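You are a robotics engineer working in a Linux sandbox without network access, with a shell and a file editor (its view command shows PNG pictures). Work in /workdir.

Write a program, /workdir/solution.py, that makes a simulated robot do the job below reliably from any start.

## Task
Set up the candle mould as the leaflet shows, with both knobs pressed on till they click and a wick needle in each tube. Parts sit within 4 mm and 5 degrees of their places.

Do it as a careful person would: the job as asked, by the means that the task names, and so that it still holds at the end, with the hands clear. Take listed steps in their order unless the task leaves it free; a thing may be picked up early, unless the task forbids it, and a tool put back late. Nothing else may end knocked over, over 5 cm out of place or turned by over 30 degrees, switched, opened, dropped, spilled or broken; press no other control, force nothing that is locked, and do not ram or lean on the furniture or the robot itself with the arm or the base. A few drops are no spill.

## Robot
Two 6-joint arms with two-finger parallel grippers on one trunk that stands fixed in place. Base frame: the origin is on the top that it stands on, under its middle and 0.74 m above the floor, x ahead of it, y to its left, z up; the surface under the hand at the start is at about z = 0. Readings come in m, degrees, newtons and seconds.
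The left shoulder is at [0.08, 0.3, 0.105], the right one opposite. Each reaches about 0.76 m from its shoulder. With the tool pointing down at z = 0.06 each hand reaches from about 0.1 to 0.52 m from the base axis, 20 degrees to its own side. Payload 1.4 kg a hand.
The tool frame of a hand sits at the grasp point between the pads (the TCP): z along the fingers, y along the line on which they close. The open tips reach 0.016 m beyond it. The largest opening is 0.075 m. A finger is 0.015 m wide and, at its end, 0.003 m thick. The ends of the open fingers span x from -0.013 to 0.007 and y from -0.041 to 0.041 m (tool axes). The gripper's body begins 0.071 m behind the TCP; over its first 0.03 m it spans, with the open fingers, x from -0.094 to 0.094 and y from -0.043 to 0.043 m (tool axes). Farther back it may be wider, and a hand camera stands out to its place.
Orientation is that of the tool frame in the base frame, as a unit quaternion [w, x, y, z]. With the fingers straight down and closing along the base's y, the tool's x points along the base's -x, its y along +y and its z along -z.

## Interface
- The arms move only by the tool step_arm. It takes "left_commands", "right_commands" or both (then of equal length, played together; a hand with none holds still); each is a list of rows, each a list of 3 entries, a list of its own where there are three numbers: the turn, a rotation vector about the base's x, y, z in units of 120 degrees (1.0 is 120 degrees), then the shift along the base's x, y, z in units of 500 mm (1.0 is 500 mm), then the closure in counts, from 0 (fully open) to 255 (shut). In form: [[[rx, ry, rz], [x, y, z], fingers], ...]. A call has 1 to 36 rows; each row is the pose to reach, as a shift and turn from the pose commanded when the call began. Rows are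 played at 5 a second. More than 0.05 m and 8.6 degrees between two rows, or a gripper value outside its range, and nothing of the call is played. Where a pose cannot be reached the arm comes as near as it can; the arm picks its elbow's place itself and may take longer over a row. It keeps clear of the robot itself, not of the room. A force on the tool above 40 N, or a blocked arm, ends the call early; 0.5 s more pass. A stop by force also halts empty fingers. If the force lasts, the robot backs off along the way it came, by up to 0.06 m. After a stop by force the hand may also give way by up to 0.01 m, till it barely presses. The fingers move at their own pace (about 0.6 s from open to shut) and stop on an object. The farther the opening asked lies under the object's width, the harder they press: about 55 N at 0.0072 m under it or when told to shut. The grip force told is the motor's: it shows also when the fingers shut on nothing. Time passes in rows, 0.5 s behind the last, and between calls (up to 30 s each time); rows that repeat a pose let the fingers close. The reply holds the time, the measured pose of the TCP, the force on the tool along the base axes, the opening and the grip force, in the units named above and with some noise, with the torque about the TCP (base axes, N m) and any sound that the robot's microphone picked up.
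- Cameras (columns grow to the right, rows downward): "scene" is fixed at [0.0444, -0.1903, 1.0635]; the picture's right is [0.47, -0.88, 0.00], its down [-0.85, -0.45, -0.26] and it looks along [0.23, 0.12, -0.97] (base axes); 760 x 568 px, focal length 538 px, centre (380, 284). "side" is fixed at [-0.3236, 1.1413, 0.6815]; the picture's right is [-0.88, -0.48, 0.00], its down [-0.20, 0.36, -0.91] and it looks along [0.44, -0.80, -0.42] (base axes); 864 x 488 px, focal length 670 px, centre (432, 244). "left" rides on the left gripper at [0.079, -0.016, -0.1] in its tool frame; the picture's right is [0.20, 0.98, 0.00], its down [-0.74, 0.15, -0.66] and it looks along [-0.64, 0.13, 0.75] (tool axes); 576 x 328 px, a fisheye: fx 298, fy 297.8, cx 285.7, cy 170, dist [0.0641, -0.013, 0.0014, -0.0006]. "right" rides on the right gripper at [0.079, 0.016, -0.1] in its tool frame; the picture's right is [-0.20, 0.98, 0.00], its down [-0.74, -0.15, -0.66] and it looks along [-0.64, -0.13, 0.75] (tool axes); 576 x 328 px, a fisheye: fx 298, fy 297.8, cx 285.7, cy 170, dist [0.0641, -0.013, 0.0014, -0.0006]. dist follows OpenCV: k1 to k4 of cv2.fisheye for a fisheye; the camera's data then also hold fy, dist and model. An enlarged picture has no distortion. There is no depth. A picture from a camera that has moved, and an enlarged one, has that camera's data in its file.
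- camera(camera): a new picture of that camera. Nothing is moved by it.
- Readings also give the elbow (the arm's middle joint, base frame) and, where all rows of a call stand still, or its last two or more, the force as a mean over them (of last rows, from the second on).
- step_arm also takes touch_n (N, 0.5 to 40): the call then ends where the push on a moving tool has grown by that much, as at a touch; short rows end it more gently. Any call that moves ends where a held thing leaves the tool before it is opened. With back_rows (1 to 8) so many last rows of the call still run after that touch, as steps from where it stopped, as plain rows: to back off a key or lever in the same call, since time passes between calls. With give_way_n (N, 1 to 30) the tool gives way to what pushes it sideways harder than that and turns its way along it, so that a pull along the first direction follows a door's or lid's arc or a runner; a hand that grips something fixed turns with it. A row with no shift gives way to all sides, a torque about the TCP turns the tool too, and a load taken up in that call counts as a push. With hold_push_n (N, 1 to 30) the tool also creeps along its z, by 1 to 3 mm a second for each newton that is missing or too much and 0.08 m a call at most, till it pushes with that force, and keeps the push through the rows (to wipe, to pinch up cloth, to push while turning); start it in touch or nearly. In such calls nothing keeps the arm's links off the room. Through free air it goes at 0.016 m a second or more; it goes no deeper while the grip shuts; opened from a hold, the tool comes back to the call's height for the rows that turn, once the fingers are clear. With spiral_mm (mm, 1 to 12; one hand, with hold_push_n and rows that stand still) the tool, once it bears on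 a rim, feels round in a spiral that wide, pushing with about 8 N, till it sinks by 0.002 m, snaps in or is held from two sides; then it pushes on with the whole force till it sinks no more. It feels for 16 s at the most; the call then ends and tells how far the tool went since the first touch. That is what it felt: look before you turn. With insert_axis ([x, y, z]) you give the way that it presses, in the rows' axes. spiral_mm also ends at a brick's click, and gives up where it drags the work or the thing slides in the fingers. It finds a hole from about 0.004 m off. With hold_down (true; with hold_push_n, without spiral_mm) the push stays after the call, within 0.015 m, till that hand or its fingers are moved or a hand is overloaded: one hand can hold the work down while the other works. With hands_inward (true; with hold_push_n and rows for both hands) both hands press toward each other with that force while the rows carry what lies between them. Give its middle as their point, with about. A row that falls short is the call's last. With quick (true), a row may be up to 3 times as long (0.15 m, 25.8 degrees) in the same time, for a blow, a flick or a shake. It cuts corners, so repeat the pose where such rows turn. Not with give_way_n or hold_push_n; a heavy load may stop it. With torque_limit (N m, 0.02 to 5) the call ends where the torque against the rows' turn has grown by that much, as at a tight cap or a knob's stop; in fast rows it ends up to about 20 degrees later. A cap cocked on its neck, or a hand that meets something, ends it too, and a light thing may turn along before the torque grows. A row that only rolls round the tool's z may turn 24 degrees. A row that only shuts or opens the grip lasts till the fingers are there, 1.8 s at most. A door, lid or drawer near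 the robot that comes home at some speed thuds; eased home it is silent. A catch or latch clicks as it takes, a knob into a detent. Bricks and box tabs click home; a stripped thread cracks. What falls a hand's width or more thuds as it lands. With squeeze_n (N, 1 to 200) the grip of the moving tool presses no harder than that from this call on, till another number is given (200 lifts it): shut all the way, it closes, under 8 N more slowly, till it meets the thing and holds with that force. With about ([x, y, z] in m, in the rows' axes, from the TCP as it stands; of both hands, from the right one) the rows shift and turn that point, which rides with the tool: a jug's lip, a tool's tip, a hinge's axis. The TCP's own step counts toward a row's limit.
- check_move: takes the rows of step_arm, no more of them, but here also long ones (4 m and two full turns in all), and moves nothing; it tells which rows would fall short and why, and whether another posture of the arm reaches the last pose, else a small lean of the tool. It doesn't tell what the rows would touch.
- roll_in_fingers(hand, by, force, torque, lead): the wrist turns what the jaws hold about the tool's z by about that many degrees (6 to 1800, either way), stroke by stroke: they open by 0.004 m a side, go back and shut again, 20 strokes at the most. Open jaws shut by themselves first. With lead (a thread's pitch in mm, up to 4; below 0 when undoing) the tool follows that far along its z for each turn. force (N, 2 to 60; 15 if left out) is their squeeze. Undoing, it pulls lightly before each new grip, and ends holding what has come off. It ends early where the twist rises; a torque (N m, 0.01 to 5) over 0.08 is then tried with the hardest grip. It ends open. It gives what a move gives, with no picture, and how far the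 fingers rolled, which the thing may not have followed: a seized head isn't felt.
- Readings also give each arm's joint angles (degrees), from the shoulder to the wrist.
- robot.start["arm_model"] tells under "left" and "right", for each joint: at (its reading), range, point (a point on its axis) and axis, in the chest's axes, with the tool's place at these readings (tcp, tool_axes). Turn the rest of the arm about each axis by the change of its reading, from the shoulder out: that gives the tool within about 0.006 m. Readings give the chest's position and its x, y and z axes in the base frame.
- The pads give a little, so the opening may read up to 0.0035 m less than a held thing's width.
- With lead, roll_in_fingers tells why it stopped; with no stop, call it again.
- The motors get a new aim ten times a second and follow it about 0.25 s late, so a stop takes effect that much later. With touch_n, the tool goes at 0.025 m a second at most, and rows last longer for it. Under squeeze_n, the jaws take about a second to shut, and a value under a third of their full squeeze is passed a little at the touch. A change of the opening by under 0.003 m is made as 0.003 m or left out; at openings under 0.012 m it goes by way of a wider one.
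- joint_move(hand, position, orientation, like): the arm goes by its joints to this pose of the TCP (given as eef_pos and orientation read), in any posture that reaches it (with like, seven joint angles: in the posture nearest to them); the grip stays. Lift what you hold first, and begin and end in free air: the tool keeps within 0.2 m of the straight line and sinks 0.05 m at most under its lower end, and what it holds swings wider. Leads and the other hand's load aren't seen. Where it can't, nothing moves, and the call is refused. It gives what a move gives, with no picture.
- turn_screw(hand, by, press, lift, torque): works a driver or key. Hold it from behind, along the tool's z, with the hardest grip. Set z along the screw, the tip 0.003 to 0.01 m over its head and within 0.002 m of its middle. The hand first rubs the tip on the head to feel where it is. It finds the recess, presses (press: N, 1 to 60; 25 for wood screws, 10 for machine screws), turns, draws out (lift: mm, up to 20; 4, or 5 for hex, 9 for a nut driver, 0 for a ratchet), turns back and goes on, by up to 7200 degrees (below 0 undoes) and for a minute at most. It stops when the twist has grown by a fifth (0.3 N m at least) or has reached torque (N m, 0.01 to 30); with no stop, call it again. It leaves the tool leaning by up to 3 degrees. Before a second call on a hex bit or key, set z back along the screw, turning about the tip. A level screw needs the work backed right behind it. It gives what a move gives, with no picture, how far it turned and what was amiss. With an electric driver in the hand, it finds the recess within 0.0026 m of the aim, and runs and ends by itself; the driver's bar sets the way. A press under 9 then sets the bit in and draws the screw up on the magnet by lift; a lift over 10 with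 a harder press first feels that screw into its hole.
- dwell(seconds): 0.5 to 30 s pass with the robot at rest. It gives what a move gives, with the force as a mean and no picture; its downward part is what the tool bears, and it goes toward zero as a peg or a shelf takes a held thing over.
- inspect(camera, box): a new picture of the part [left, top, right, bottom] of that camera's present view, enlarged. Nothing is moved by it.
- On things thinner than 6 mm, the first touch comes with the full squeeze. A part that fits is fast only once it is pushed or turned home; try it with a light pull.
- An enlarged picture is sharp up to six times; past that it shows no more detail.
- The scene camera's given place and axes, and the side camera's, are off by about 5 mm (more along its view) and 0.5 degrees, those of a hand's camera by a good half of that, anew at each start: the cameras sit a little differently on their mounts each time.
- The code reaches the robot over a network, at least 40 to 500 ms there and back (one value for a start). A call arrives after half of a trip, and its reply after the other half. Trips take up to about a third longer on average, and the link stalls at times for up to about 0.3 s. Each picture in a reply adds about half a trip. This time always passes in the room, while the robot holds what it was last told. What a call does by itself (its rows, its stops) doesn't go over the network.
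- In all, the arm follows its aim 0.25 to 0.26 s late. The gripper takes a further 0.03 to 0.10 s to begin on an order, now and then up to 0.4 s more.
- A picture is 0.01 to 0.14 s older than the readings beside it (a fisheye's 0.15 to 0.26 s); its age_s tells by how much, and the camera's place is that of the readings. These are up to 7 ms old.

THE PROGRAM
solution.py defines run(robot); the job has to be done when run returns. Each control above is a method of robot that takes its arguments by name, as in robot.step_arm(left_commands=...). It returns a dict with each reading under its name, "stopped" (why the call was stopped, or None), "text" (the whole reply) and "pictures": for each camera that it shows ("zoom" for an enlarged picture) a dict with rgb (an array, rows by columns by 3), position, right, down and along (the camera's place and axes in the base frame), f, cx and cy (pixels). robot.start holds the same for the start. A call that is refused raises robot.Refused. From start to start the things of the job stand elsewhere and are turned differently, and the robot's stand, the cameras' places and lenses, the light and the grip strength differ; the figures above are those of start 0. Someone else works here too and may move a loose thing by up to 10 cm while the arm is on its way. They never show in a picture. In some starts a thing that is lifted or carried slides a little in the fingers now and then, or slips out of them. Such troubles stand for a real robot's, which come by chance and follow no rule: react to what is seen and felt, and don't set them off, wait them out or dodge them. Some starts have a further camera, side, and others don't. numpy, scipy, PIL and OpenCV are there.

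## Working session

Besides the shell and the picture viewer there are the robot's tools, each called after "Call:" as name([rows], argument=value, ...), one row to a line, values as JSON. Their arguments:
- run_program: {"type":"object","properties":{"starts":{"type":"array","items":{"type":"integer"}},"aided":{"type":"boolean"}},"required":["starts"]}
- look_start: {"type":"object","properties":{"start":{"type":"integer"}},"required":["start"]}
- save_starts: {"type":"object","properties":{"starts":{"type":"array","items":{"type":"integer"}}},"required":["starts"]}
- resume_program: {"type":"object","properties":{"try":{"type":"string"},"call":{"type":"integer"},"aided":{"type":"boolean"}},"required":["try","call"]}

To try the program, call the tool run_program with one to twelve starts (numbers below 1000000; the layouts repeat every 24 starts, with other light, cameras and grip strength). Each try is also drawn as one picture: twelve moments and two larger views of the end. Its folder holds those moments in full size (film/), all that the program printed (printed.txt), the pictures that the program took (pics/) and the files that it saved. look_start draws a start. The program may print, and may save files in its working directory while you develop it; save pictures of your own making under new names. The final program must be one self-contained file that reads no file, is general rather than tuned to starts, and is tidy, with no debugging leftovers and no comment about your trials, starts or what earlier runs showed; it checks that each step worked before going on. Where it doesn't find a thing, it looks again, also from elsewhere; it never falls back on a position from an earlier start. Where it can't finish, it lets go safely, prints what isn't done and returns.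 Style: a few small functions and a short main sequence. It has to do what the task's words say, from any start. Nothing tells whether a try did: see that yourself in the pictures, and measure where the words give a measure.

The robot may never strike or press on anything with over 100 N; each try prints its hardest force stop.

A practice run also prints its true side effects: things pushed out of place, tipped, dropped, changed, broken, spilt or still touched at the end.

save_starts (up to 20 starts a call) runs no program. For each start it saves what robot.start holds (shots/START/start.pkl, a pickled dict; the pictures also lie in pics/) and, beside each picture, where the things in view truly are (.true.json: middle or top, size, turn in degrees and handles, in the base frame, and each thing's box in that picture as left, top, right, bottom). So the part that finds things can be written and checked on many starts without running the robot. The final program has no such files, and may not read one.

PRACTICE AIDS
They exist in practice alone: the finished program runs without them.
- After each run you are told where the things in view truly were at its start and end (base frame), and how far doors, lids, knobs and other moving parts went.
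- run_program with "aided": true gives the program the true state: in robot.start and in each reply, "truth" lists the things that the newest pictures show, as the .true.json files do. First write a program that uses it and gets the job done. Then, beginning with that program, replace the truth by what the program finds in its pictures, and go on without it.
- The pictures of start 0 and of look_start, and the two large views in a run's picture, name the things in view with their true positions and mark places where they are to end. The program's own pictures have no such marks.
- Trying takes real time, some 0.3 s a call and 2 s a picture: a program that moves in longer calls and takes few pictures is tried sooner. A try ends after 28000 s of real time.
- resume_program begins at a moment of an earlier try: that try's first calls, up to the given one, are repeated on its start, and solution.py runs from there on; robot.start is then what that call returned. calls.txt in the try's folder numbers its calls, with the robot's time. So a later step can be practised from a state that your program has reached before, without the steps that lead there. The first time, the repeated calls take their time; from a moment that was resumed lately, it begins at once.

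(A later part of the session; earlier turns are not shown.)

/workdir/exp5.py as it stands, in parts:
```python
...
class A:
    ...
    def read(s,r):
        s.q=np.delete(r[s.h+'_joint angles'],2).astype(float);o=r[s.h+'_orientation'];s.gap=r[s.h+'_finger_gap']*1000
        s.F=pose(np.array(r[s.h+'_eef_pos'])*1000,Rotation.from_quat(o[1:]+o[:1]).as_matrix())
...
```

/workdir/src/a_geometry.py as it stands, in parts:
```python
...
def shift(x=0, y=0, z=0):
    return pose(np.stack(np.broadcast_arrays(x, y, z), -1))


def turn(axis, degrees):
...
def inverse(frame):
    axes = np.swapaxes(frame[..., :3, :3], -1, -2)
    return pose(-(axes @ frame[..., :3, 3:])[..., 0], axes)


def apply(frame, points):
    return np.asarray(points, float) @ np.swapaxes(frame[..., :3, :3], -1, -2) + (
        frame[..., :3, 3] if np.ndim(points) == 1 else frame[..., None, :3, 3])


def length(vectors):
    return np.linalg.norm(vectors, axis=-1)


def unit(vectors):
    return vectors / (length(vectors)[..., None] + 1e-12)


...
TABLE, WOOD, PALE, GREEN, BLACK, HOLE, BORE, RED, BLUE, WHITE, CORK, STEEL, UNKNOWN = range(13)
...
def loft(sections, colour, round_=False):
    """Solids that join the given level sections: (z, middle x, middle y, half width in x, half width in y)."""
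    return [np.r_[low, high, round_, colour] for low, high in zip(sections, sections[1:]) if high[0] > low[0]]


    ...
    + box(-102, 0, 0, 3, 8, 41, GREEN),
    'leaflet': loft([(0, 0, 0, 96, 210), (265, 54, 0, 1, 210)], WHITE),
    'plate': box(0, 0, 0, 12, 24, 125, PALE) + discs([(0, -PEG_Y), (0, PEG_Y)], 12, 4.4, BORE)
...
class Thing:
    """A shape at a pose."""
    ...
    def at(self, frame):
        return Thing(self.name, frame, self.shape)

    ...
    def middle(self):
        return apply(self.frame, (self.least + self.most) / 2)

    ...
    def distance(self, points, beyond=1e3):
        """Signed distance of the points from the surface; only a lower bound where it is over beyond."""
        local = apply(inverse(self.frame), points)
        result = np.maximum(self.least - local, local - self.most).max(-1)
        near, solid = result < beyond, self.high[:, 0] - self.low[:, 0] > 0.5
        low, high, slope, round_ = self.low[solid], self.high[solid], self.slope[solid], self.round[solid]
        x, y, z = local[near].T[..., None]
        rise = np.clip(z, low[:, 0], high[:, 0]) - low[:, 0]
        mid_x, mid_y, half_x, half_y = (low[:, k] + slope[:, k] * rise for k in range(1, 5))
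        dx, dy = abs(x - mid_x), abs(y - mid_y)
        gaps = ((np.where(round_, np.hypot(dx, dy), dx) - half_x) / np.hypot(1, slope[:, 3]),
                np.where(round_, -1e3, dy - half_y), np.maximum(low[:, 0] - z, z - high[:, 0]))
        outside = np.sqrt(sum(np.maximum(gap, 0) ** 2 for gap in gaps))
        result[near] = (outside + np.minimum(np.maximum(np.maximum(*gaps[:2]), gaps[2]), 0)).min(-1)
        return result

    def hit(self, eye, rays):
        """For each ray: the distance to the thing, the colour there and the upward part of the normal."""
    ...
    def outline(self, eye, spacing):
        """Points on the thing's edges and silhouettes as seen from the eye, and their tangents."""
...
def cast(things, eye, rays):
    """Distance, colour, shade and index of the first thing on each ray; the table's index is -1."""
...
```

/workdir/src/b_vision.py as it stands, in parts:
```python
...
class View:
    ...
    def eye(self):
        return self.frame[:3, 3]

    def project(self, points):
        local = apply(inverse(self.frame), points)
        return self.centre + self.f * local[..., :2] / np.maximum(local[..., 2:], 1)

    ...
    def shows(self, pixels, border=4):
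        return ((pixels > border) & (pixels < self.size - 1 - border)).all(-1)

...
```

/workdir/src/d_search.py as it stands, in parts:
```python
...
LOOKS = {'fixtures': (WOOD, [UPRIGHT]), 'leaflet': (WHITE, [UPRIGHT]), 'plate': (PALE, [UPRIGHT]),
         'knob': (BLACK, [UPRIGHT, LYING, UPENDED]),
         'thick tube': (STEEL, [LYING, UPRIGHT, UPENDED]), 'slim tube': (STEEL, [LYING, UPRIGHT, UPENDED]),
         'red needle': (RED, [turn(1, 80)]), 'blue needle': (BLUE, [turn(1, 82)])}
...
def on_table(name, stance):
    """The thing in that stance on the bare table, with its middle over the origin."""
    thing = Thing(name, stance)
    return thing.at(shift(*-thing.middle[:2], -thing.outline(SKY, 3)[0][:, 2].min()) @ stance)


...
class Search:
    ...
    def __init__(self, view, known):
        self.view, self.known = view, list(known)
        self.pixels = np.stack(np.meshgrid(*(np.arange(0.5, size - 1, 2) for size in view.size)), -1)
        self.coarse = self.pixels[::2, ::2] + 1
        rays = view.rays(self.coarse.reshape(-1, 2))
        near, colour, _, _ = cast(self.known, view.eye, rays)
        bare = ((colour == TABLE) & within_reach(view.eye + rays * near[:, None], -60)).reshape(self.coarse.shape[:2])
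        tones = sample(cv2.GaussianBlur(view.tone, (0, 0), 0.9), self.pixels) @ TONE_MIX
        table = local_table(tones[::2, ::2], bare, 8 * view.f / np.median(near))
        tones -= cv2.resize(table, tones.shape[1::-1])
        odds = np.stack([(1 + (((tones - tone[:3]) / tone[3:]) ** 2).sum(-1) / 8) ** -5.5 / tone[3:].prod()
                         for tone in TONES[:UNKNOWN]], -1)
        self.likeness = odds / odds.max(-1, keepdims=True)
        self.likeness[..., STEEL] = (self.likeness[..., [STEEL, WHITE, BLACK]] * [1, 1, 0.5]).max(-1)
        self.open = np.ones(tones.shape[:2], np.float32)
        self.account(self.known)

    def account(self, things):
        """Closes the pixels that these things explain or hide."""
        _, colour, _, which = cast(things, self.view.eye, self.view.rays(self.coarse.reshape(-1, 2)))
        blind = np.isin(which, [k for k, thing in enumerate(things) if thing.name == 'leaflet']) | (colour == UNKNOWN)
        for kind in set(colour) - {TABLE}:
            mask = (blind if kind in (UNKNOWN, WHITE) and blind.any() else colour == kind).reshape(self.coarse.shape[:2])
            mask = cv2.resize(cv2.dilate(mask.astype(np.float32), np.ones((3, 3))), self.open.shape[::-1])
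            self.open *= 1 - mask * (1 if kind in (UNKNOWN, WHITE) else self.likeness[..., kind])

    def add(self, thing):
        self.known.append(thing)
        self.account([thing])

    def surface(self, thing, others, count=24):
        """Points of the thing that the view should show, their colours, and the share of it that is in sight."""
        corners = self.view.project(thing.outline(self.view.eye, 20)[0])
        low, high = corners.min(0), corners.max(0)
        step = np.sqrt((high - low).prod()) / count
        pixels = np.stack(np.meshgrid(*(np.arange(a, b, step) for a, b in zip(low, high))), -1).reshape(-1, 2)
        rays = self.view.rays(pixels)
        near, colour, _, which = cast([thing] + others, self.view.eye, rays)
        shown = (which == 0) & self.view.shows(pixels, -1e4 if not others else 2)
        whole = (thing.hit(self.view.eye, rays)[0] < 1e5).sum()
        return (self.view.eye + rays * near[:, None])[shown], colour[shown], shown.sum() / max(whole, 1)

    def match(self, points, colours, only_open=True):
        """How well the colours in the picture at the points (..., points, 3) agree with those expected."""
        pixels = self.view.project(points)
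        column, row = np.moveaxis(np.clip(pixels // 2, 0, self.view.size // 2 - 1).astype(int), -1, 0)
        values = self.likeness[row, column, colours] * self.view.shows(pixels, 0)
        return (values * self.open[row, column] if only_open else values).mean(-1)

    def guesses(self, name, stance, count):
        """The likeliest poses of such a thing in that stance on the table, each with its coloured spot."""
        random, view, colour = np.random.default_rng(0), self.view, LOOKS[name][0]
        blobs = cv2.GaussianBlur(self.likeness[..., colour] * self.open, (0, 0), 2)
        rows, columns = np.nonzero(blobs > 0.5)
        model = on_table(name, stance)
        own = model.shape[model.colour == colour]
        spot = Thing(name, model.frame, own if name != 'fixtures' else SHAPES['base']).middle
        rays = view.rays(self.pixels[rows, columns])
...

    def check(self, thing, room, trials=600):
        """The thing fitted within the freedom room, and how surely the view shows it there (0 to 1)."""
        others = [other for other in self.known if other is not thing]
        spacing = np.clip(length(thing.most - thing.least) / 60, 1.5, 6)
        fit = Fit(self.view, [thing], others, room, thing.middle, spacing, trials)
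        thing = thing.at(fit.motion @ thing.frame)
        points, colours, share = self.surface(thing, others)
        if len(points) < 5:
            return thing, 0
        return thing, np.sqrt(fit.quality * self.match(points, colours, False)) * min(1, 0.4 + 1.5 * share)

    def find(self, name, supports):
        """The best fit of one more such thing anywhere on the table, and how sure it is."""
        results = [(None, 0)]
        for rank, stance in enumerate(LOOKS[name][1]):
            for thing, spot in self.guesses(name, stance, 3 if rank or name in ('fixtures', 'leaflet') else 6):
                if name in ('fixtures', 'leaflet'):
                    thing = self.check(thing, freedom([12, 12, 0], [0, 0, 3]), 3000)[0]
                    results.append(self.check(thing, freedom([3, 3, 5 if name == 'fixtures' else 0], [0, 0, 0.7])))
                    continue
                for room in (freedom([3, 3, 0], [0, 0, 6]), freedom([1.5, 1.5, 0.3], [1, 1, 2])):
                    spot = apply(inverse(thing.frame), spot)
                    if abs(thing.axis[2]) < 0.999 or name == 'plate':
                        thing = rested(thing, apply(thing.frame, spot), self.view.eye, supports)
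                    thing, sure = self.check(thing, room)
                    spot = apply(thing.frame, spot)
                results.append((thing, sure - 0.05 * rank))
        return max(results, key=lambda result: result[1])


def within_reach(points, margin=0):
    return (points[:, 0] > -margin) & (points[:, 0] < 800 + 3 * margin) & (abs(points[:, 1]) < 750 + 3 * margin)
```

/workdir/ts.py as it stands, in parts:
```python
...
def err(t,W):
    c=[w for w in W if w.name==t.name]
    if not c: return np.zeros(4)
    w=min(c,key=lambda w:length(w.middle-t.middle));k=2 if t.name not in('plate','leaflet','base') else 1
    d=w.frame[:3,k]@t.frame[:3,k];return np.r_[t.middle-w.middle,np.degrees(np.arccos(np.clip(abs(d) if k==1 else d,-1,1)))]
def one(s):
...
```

View /workdir/pics/a.png

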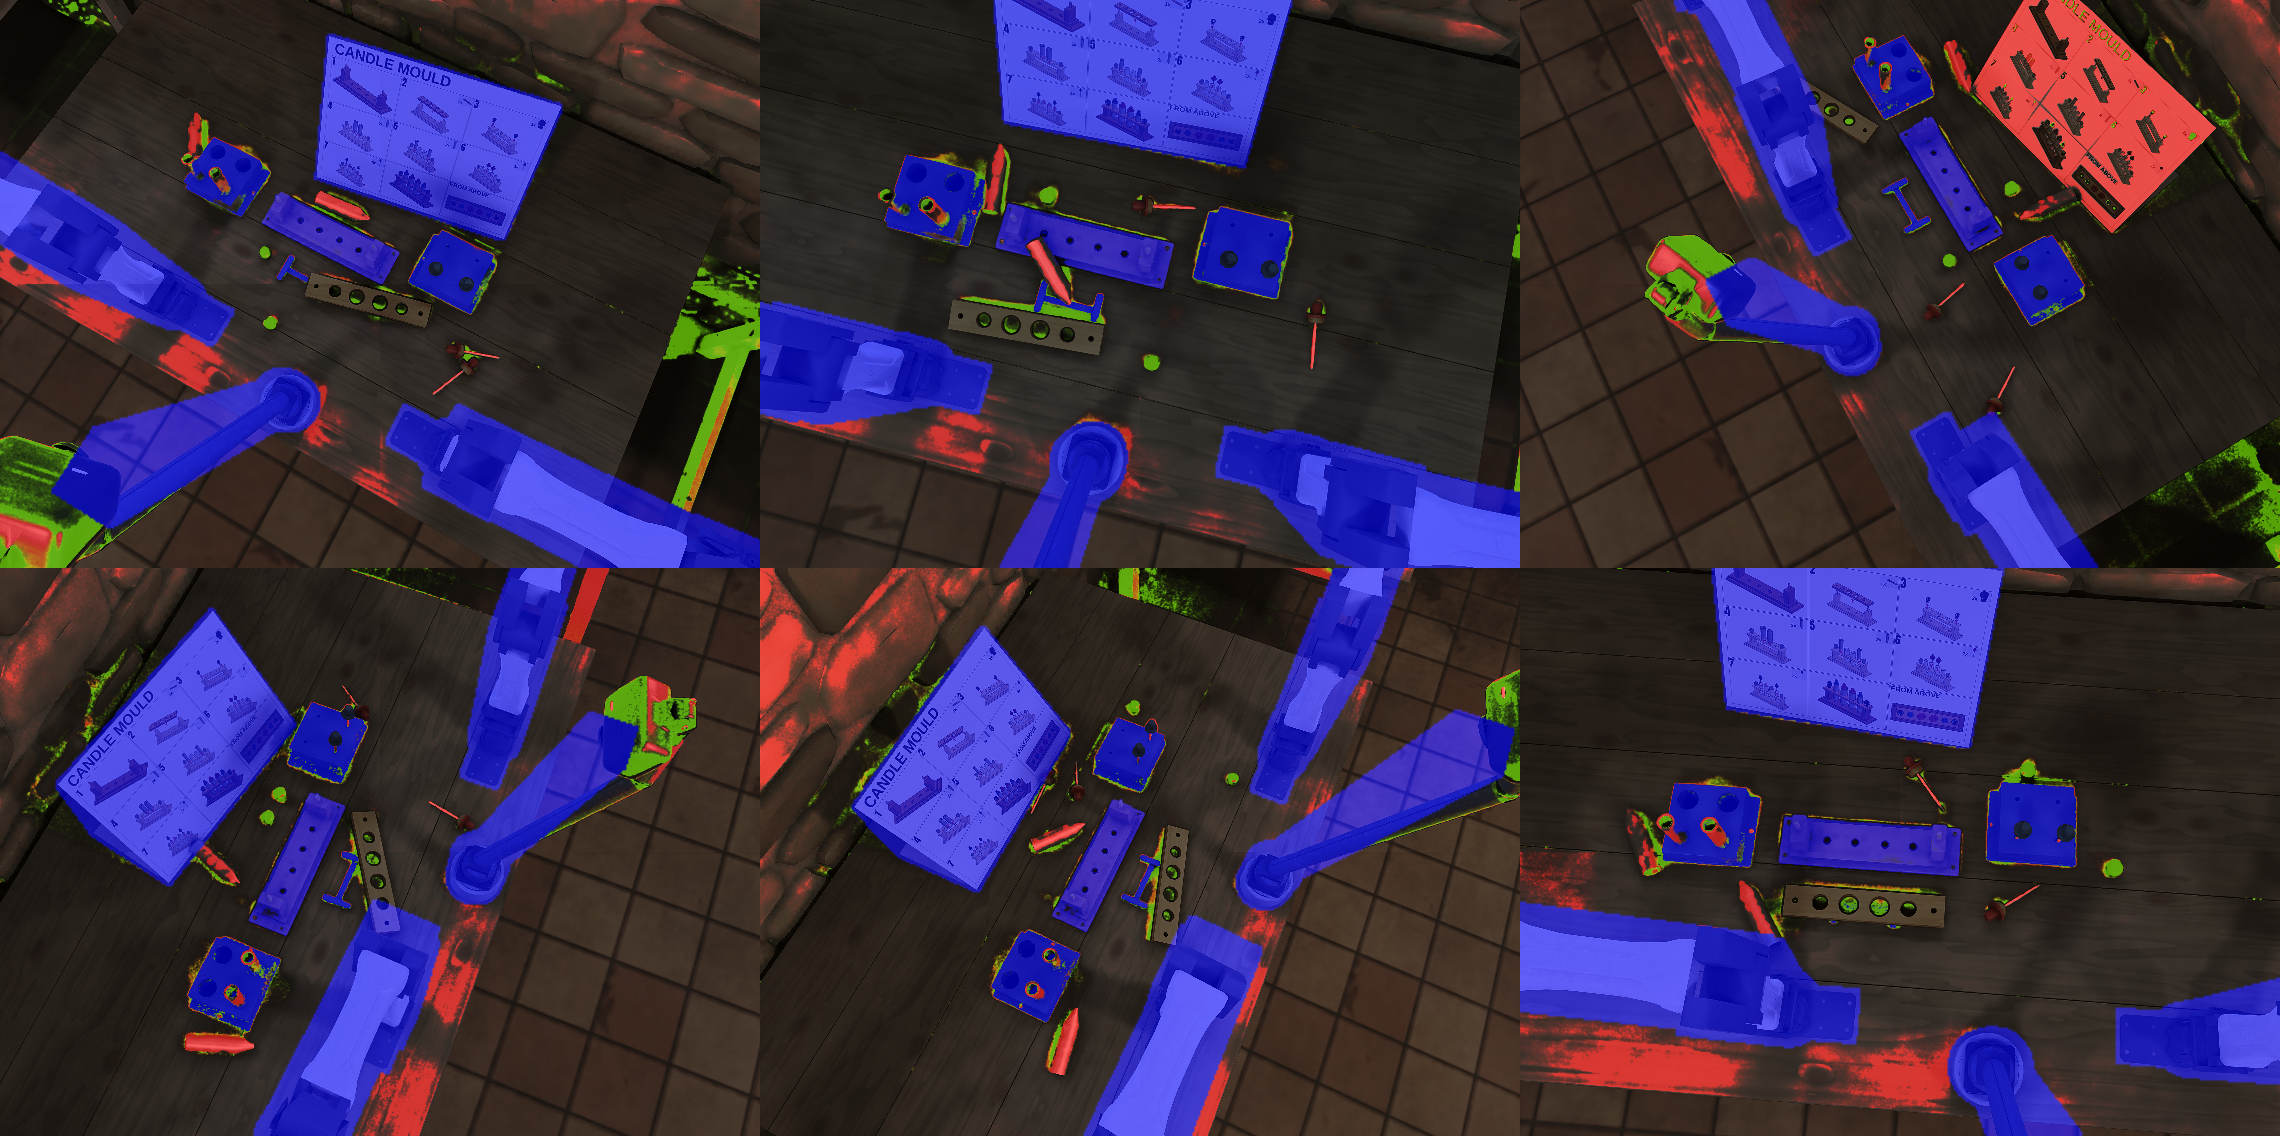

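```bash
cd /workdir && python - <<'E'
s=open('src/d_search.py').read()
s=s.replace("within_reach(view.eye + rays * near[:, None], -60)","within_reach(view.eye + rays * near[:, None], 70)")
s=s.replace("(points[:, 0] > -margin) & (points[:, 0] < 800 + 3 * margin) & (abs(points[:, 1]) < 750 + 3 * margin)","(points[:, 0] > 20 - margin) & (points[:, 0] < 750) & (abs(points[:, 1]) < 700)")
s=s.replace("np.sqrt(fit.quality * self.match(points, colours, False)) * min(1, 0.4 + 1.5 * share)","fit.quality * min(1, 0.2 + 1.3 * self.match(points, colours, False)) * min(1, 0.4 + 1.5 * share)")
open('src/d_search.py','w').write(s)
E
sed -i 's/q>.55/q>.4/' ts.py; export OMP_NUM_THREADS=1 OPENBLAS_NUM_THREADS=1; python ts.py
```

```text
0 fix 0.70 [  7. -16.  -7.] leaf 0.21 [ 23. 159.   0.  73.] | 1.00 0.62 | 0.85 0.88 0.01 0.01 | 0.08 0.17 pl 0.93 (0.00) th 0.52 [ 325. -291.   -1.   72.] th 0.54 [ 211. -305.   -1.   91.] (0.48) kn 0.21 [ 353. -753.    0.    0.] kn 0.94 (0.31) re 0.84 re 0.62 (0.24) t14
1 fix 0.77 [-3.  2. -3.] leaf 0.15 [  92. -142.    0.   80.] | 1.00 0.49 | 0.71 0.90 0.02 0.03 | 0.08 0.05 pl 1.00 (0.00) th 0.61 [364. -62.   1. 168.] th 0.59 [ 218. -276.    0.   72.] (0.47) kn 0.97 kn 0.74 (0.57) re 0.88 re 0.75 (0.24) t13
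2 fix 0.70 [ -5. -13. -10.] leaf 0.57 [-2. -1.  0.  0.] | 1.00 1.00 | 0.71 0.83 0.03 0.00 | 0.14 0.07 pl 1.00 (0.00) th 0.76 th 0.67 (0.24) kn 0.99 kn 0.96 (0.46) re 0.92 re 0.89 (0.00) t12
3 fix 0.65 [5. 2. 2.] leaf 0.18 [  47. -108.    0.   90.] | 0.99 0.49 | 0.76 0.77 0.03 0.02 | 0.05 0.01 pl 0.82 (0.00) th 0.42 [219. 175.  -1.  76.] th 0.96 (0.56) kn 0.90 kn 0.31 [175. 124.  -1.  99.] (0.82) re 0.81 re 0.79 (0.21) t15
4 fix 0.72 [  9. -13.   5.] leaf 0.58 [-1. -0.  0.  0.] | 1.00 1.00 | 0.94 0.88 0.01 0.02 | 0.10 0.10 pl 0.22 [-16.  50.  21.  11.] (0.00) th 0.93 th 0.81 (0.27) kn 0.96 kn 0.96 (0.68) re 0.86 re 0.86 (0.00) t12
5 fix 0.66 [ 2.  2. -2.] leaf 0.62 [ 1. -1.  0.  0.] | 1.00 0.53 | 0.75 0.80 0.04 0.00 | 0.06 0.04 pl 0.97 (0.00) th 0.91 [ -1.   1.  -3. 146.] th 0.81 (0.28) kn 1.00 kn 0.94 (0.34) re 0.84 re 0.77 (0.00) t14
6 fix 0.73 [ -4.  -5. -12.] leaf 0.17 [  41. -134.    0.   89.] | 1.00 0.86 | 0.82 0.84 0.04 0.03 | 0.11 0.04 pl 1.00 (0.00) th 0.46 [ 49. -55.  43.  90.] th 0.60 [126. -35.  -1. 106.] (0.48) kn 0.96 kn 0.95 (0.24) re 0.23 [96. 33.  5. 84.] re 0.00 [99 99 99 99] (0.00) t12
7 fix 0.70 [-1. -3. -8.] leaf 0.55 [-1. -1.  0.  0.] | 1.00 1.00 | 0.94 0.85 0.03 0.01 | 0.09 0.14 pl 0.98 (0.00) th 0.89 th 0.85 (0.77) kn 0.95 kn 0.29 [ 162. -317.   -0.    0.] (0.98) re 0.71 [ -1.   0.  -0. 155.] re 0.76 [ -1.   1.  -0. 160.] (0.00) t13
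8 fix 0.71 [-9. -4. -7.] leaf 0.88 [0. 0. 0. 0.] | 1.00 0.78 | 0.86 0.81 0.01 0.03 | 0.08 0.02 pl 0.96 (0.00) th 0.95 [ -0.   1.   0. 179.] th 0.69 [  0.  -0.  -1. 178.] (0.10) kn 0.91 kn 0.84 (0.33) re 0.81 re 0.72 (0.00) t12
9 fix 0.73 [-12.   1.  -4.] leaf 0.64 [0. 0. 0. 0.] | 1.00 0.88 | 0.74 0.81 0.04 0.02 | 0.11 0.09 pl 0.99 (0.00) th 0.92 th 0.62 (0.17) kn 0.99 kn 0.92 (0.35) re 0.81 re 0.92 (0.00) t12
10 fix 0.71 [-6. -1. -4.] leaf 0.17 [-56.  -7.   0.  14.] | 0.89 0.82 | 0.90 0.81 0.02 0.01 | 0.60 0.17 pl 0.93 [-3. -1. -3.  2.] (0.00) th 0.62 [ 222. -219.   -1.  161.] th 0.38 [ 7. 11. 43. 90.] (0.34) kn 0.96 kn 0.89 (0.48) re 0.88 re 0.00 [99 99 99 99] (0.00) t13
11 fix 0.75 [11. 17.  7.] leaf 0.48 [0. 0. 0. 0.] | 0.93 0.78 | 0.80 0.72 0.01 0.04 | 0.09 0.04 pl 0.96 (0.00) th 0.91 [  0.   1.   0. 179.] th 0.56 (0.25) kn 0.98 kn 0.95 (0.37) re 0.91 re 0.85 (0.00) t12
12 fix 0.71 [ 8. -1. -1.] leaf 0.72 [-0.  2.  0.  0.] | 1.00 0.40 | 0.88 0.81 0.02 0.02 | 0.07 0.06 pl 0.97 (0.03) th 0.58 [ -2.  -9.   0. 179.] th 0.55 [  35. -999.    1.  171.] (0.60) kn 0.96 kn 0.32 [ 113. -603.   -0.    0.] (0.16) re 0.85 re 0.63 (0.11) t14
13 fix 0.70 [-4. -4.  1.] leaf 0.50 [-1.  0.  0.  0.] | 1.00 0.86 | 0.90 0.83 0.03 0.01 | 0.24 0.41 pl 0.95 (0.00) th 0.45 [-12.   2.  44.  90.] th 0.36 [ 316. -891.    1.  179.] (0.56) kn 0.97 kn 0.86 (0.42) re 0.83 re 0.78 (0.00) t14
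14 fix 0.79 [2. 4. 1.] leaf 0.71 [ 0. -3.  0.  0.] | 1.00 1.00 | 0.94 0.88 0.01 0.01 | 0.12 0.31 pl 0.97 (0.00) th 0.93 [  1.   1.   1. 180.] th 0.79 (0.55) kn 0.87 kn 0.36 [ 123. -481.   -3.   75.] (0.86) re 0.86 re 0.86 (0.00) t12
15 fix 0.73 [ 7. -2. -1.] leaf 0.17 [   6. -151.    0.    0.] | 0.98 0.66 | 0.89 0.90 0.02 0.02 | 0.57 0.46 pl 0.98 (0.00) th 0.49 [ 159. -146.   -0.   50.] th 0.33 [  167. -1077.    -1.   168.] (0.52) kn 0.97 kn 0.35 [ 150. -375.   -3.   75.] (0.50) re 0.76 re 0.23 [-76. 222.  31.  66.] (0.00) t13
16 fix 0.69 [-4.  8. -1.] leaf 0.20 [  41. -103.    0.   87.] | 0.99 0.53 | 0.84 0.83 0.01 0.01 | 0.10 0.02 pl 1.00 (0.00) th 0.59 [  62. -100.    0.   27.] th 0.92 [  0.  -1.   1. 179.] (0.51) kn 0.93 kn 0.86 (0.41) re 0.82 re 0.64 [ 3. -0. -6.  9.] (0.20) t15
17 fix 0.72 [ 5. -3. -7.] leaf 0.23 [-21.  -6.   0.  10.] | 0.94 0.94 | 0.85 0.90 0.02 0.02 | 0.60 0.50 pl 1.00 (0.06) th 0.55 [ 206. -669.    0.   88.] th 0.52 [-181. -767.    1.   41.] (0.98) kn 0.95 kn 0.84 (0.66) re 0.83 re 0.81 (0.00) t15
18 fix 0.68 [ 1.  1. -0.] leaf 0.54 [ 1. -2.  0.  1.] | 0.94 0.94 | 0.90 0.90 0.02 0.01 | 0.10 0.14 pl 1.00 (0.00) th 0.92 th 0.83 (0.15) kn 0.97 kn 0.96 (0.35) re 0.84 re 0.62 [ 1. -2. -6. 13.] (0.00) t13
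19 fix 0.72 [-8. -7. -7.] leaf 0.54 [ 100. -130.    0.   89.] | 1.00 0.84 | 0.86 0.77 0.04 0.02 | 0.10 0.02 pl 0.94 (0.00) th 0.40 [ 303. -110.    1.  164.] th 0.59 [351. -61.  -0. 130.] (0.34) kn 0.96 kn 0.76 (0.41) re 0.86 re 0.76 (0.23) t16
20 fix 0.73 [ 8.  0. -8.] leaf 0.23 [53.  7.  0.  1.] | 0.96 0.46 | 0.90 0.88 0.01 0.01 | 0.05 0.05 pl 0.93 (0.00) th 0.97 th 0.82 (0.66) kn 1.00 kn 0.31 [  50. -522.   -3.   75.] (0.93) re 0.88 re 0.87 (0.32) t15
21 fix 0.66 [19. -6. -5.] leaf 0.59 [0. 1. 0. 0.] | 0.94 0.73 | 0.78 0.75 0.02 0.03 | 0.09 0.03 pl 0.87 [ 1.  2. -6.  0.] (0.00) th 0.93 th 0.97 (0.34) kn 0.32 [-145. -555.    0.    0.] kn 0.17 [-167. -501.   -0.    0.] (0.96) re 0.84 re 0.78 [ -2.  -1.  -0. 160.] (0.05) t15
22 fix 0.72 [13. 11. -5.] leaf 0.65 [0. 0. 0. 0.] | 1.00 0.72 | 0.87 0.93 0.00 0.02 | 0.04 0.09 pl 0.91 (0.12) th 0.40 [ 186. -302.   43.   90.] th 0.34 [ 293. -969.   -0.  171.] (0.76) kn 0.90 kn 0.26 [ -7. 421.   0.   0.] (0.20) re 0.85 re 0.62 (0.03) t15
23 fix 0.72 [ 3. -7.  5.] leaf 0.72 [0. 0. 0. 0.] | 1.00 0.71 | 0.80 0.80 0.03 0.02 | 0.09 0.06 pl 0.34 [-12.  46.  -1.   0.] (0.00) th 0.62 [ 206. -937.   -0.   66.] th 0.57 [  3. -26.  -1. 179.] (0.35) kn 0.97 kn 0.94 (0.39) re 0.91 re 0.80 [ -1.  -0.  -0. 155.] (0.00) t14
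```

```bash
cd /workdir && python - <<'E'
s=open('src/a_geometry.py').read()
s=s.replace("loft([(0, 0, 0, 96, 210), (265, 54, 0, 1, 210)], WHITE),","loft([(0, -95, 0, 1.5, 210), (265, 54, 0, 1.5, 210)], WHITE)\n    + loft([(0, 2, 0, 94, 170), (240, 45, 0, 1, 170)], UNKNOWN),")
s=s.replace("/ np.hypot(1, slope[:, 3]),","/ np.hypot(1, abs(slope[:, 1]) + abs(slope[:, 3])),")
open('src/a_geometry.py','w').write(s)
s=open('src/d_search.py').read()
s=s.replace("""        self.likeness[..., STEEL] = (self.likeness[..., [STEEL, WHITE, BLACK]] * [1, 1, 0.5]).max(-1)
""","""        for colour, other, share in PASSES_FOR:
            self.likeness[..., colour] = np.maximum(self.likeness[..., colour], share * self.likeness[..., other])
""")
s=s.replace("SKY = ","PASSES_FOR = [(STEEL, WHITE, 1), (STEEL, BLACK, 0.5), (PALE, WOOD, 0.8), (PALE, CORK, 1), (WOOD, CORK, 1),\n              (BORE, BLACK, 1), (BORE, HOLE, 1), (BORE, GREEN, 0.7), (HOLE, BLACK, 0.8)]\nSKY = ")
a=s.index("    def account");b=s.index("    def check")
s=s[:a]+'''    def account(self, things):
        """Closes the pixels that these things explain or hide."""
        _, colour, _, which = cast(things, self.view.eye, self.view.rays(self.coarse.reshape(-1, 2)))
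        colour[np.isin(which, [k for k, thing in enumerate(things) if thing.name == 'leaflet'])] = UNKNOWN
        for kind in set(colour) - {TABLE}:
            mask = cv2.dilate((colour == kind).astype(np.float32).reshape(self.coarse.shape[:2]), np.ones((3, 3)))
            self.open *= 1 - cv2.resize(mask, self.open.shape[::-1]) * (kind == UNKNOWN or self.likeness[..., kind])

    def add(self, thing):
        self.known.append(thing)
        self.account([thing])

    def pattern(self, thing):
        """Points on the thing and just beside it, with their colours and their weights for or against it."""
        corners = self.view.project(thing.outline(self.view.eye, 20)[0])
        low, high = corners.min(0), corners.max(0)
        step = np.sqrt((high - low).prod()) / 18
        pixels = np.stack(np.meshgrid(*(np.arange(a - 2 * step, b + 2 * step, step) for a, b in zip(low, high))), -1)
        rays = self.view.rays(pixels.reshape(-1, 2))
        near, colour, _ = thing.hit(self.view.eye, rays)
        spread = cv2.erode(near.reshape(pixels.shape[:2]), np.ones((5, 5))).ravel()
        on, beside = (near < 1e5) & (colour != UNKNOWN), (near > 1e5) & (spread < 1e5)
        points = self.view.eye + rays * np.where(on, near, spread)[:, None]
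        weights = on / max(on.sum(), 1) - 0.7 * beside / max(beside.sum(), 1)
        return points[on | beside], np.where(on, colour, LOOKS[thing.name][0])[on | beside], weights[on | beside]

    def match(self, points, colours, only_open=True):
        """How well the picture at the points (..., points, 3) passes for these colours."""
        pixels = self.view.project(points)
        column, row = np.moveaxis(np.clip(pixels // 2, 0, self.view.size // 2 - 1).astype(int), -1, 0)
        values = self.likeness[row, column, colours] * self.view.shows(pixels, 0)
        return values * self.open[row, column] if only_open else values

    def seeds(self, model):
        """The middle of the model's coloured spot, and places on the table where the picture shows such a spot."""
        view, colour = self.view, LOOKS[model.name][0]
        spot = Thing(model.name, model.frame, model.shape[model.colour == colour])
        width = np.median(spot.most - spot.least) * view.f / view.eye[2] / 2
        soft, wide = (cv2.GaussianBlur(self.likeness[..., colour] * self.open, (0, 0), min(blur, 40))
                      for blur in (width / 8, width))
        rays = view.rays(self.pixels[soft - wide > 0.25])
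        places = view.eye + rays * ((spot.middle[2] - view.eye[2]) / np.minimum(rays[:, 2], -1e-3))[:, None]
        return spot.middle, np.random.default_rng(0).permutation(places[within_reach(places)])[:900, :2]

    def guesses(self, name, stance, count):
        """The likeliest poses of such a thing in that stance on the table, each with its coloured spot."""
        random, model = np.random.default_rng(0), on_table(name, stance)
        spot, seeds = self.seeds(model)
        if not len(seeds):
            return []
        model, options = model.at(shift(*-spot[:2]) @ model.frame), []

        def scores(frames, like):
            points, colours, weights = self.pattern(model.at(like @ model.frame))
            return self.match(apply(frames @ inverse(like), points), colours) @ weights

        for yaw in range(0, 1 if model.round.all() and abs(stance[2, 2]) == 1 else 360, 12):
            marks = scores(shift(*seeds.T) @ turn(2, yaw), shift(*np.median(seeds, 0)) @ turn(2, yaw))
            options += [(marks[k], *seeds[k], yaw) for k in np.argsort(-marks)[:200]]
        options, found = np.array(sorted(options, reverse=True))[:, 1:], []
        size = max(length((model.most - model.least)[:2]), 60)
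        while len(options) and len(found) < count:
            place = options[0]
            options = options[(length(options[:, :2] - place[:2]) > size / 3)
                              | (abs((options[:, 2] - place[2] + 180) % 360 - 180) > 40)]
            for spread in (1, 0.6, 0.3):
                tries = place + random.normal(size=(200, 3)) * [size / 20, size / 20, 5] * spread
                marks = scores(shift(*tries.T[:2]) @ turn(2, tries[:, 2]), shift(*place[:2]) @ turn(2, place[2]))
                place = tries[np.argsort(-marks)[:6]].mean(0)
            if marks.max() < 0.15:
                break
            found.append((model.at(shift(*place[:2]) @ turn(2, place[2]) @ model.frame), np.r_[place[:2], spot[2]]))
        return found

'''+s[b:]
a=s.index("        points, colours, share = self.surface");b=s.index("    def find")
s=s[:a]+'''        points, colours, weights = self.pattern(thing)
        away = points - self.view.eye
        shown = (weights > 0) & self.view.shows(self.view.project(points))
        shown &= cast(others, self.view.eye, unit(away))[0] > length(away) - 3
        if shown.sum() < 5:
            return thing, 0
        colouring = self.match(points[shown], colours[shown], False).mean()
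        return thing, fit.quality * min(1, 0.2 + 1.3 * colouring) * min(1, 0.4 + 1.5 * weights[shown].sum())

'''+s[b:]
open('src/d_search.py','w').write(s)
E
sed -i 's/abs(d) if k==1 else d/abs(d) if k==1 else max(d,w.axis@(t.axis*[-1,-1,1]))/' ts.py; export OMP_NUM_THREADS=1 OPENBLAS_NUM_THREADS=1; python ts.py | sed 's/ fix .*leaf/ leaf/'
```

```text
0 leaf 0.20 [-62. 181.   0.  38.] | 1.00 0.68 | 0.85 0.88 0.01 0.01 | 0.09 0.25 pl 0.93 (0.15) th 0.54 [303. 186.  -1.  59.] th 0.51 [ 8.  2.  0. 12.] (0.62) kn 0.94 kn 0.94 (0.36) re 0.84 re 0.62 (0.24) t21
1 leaf 0.18 [125. -94.   0.   0.] | 1.00 0.55 | 0.71 0.90 0.02 0.03 | 0.08 0.05 pl 1.00 (0.17) th 0.57 [ 218. -277.    1.   72.] th 0.57 [358. -60.   1.  18.] (0.57) kn 0.97 kn 0.75 (0.56) re 0.88 re 0.75 (0.29) t21
2 leaf 0.06 [  42. -256.    0.   11.] | 1.00 1.00 | 0.71 0.83 0.03 0.00 | 0.15 0.09 pl 0.77 [-27.  40.  -1.   0.] (0.16) th 0.76 th 0.58 [  52. -102.    1.   81.] (0.65) kn 0.98 kn 0.96 (0.50) re 0.92 re 0.89 (0.21) t21multiprocessing.pool.RemoteTraceback: 
"""
Traceback (most recent call last):
  File "/workdir/ts.py", line 12, in one
    S=Search(v,known+fix);L,q=S.find('leaflet',[]);S.add(L);out+=' leaf %.2f %s'%(q,err(L,W).round());found=[L]
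                                                   ~~~~~^^^
  File "/workdir/src/d_search.py", line 86, in add
    self.account([thing])
    ~~~~~~~~~~~~^^^^^^^^^
  File "/workdir/src/d_search.py", line 78, in account
    _, colour, _, which = cast(things, self.view.eye, self.view.rays(self.coarse.reshape(-1, 2)))
                          ~~~~^^^^^^^^^^^^^^^^^^^^^^^^^^^^^^^^^^^^^^^^^^^^^^^^^^^^^^^^^^^^^^^^^^^
  File "/workdir/src/a_geometry.py", line 274, in cast
    rows = np.flatnonzero(length(np.cross(rays, thing.middle - eye)) < length(thing.most - thing.least) / 2)
                                                ^^^^^^^^^^^^
AttributeError: 'NoneType' object has no attribute 'middle'
"""

The above exception was the direct cause of the following exception:

Traceback (most recent call last):
  File "/workdir/ts.py", line 32, in <module>
    for o in Pool(2).imap(one,[int(a) for a in sys.argv[1:]] or range(24)): print(o,flush=True)
             ~~~~~~~~~~~~^^^^^^^^^^^^^^^^^^^^^^^^^^^^^^^^^^^^^^^^^^^^^^^^^
AttributeError: 'NoneType' object has no attribute 'middle'
```

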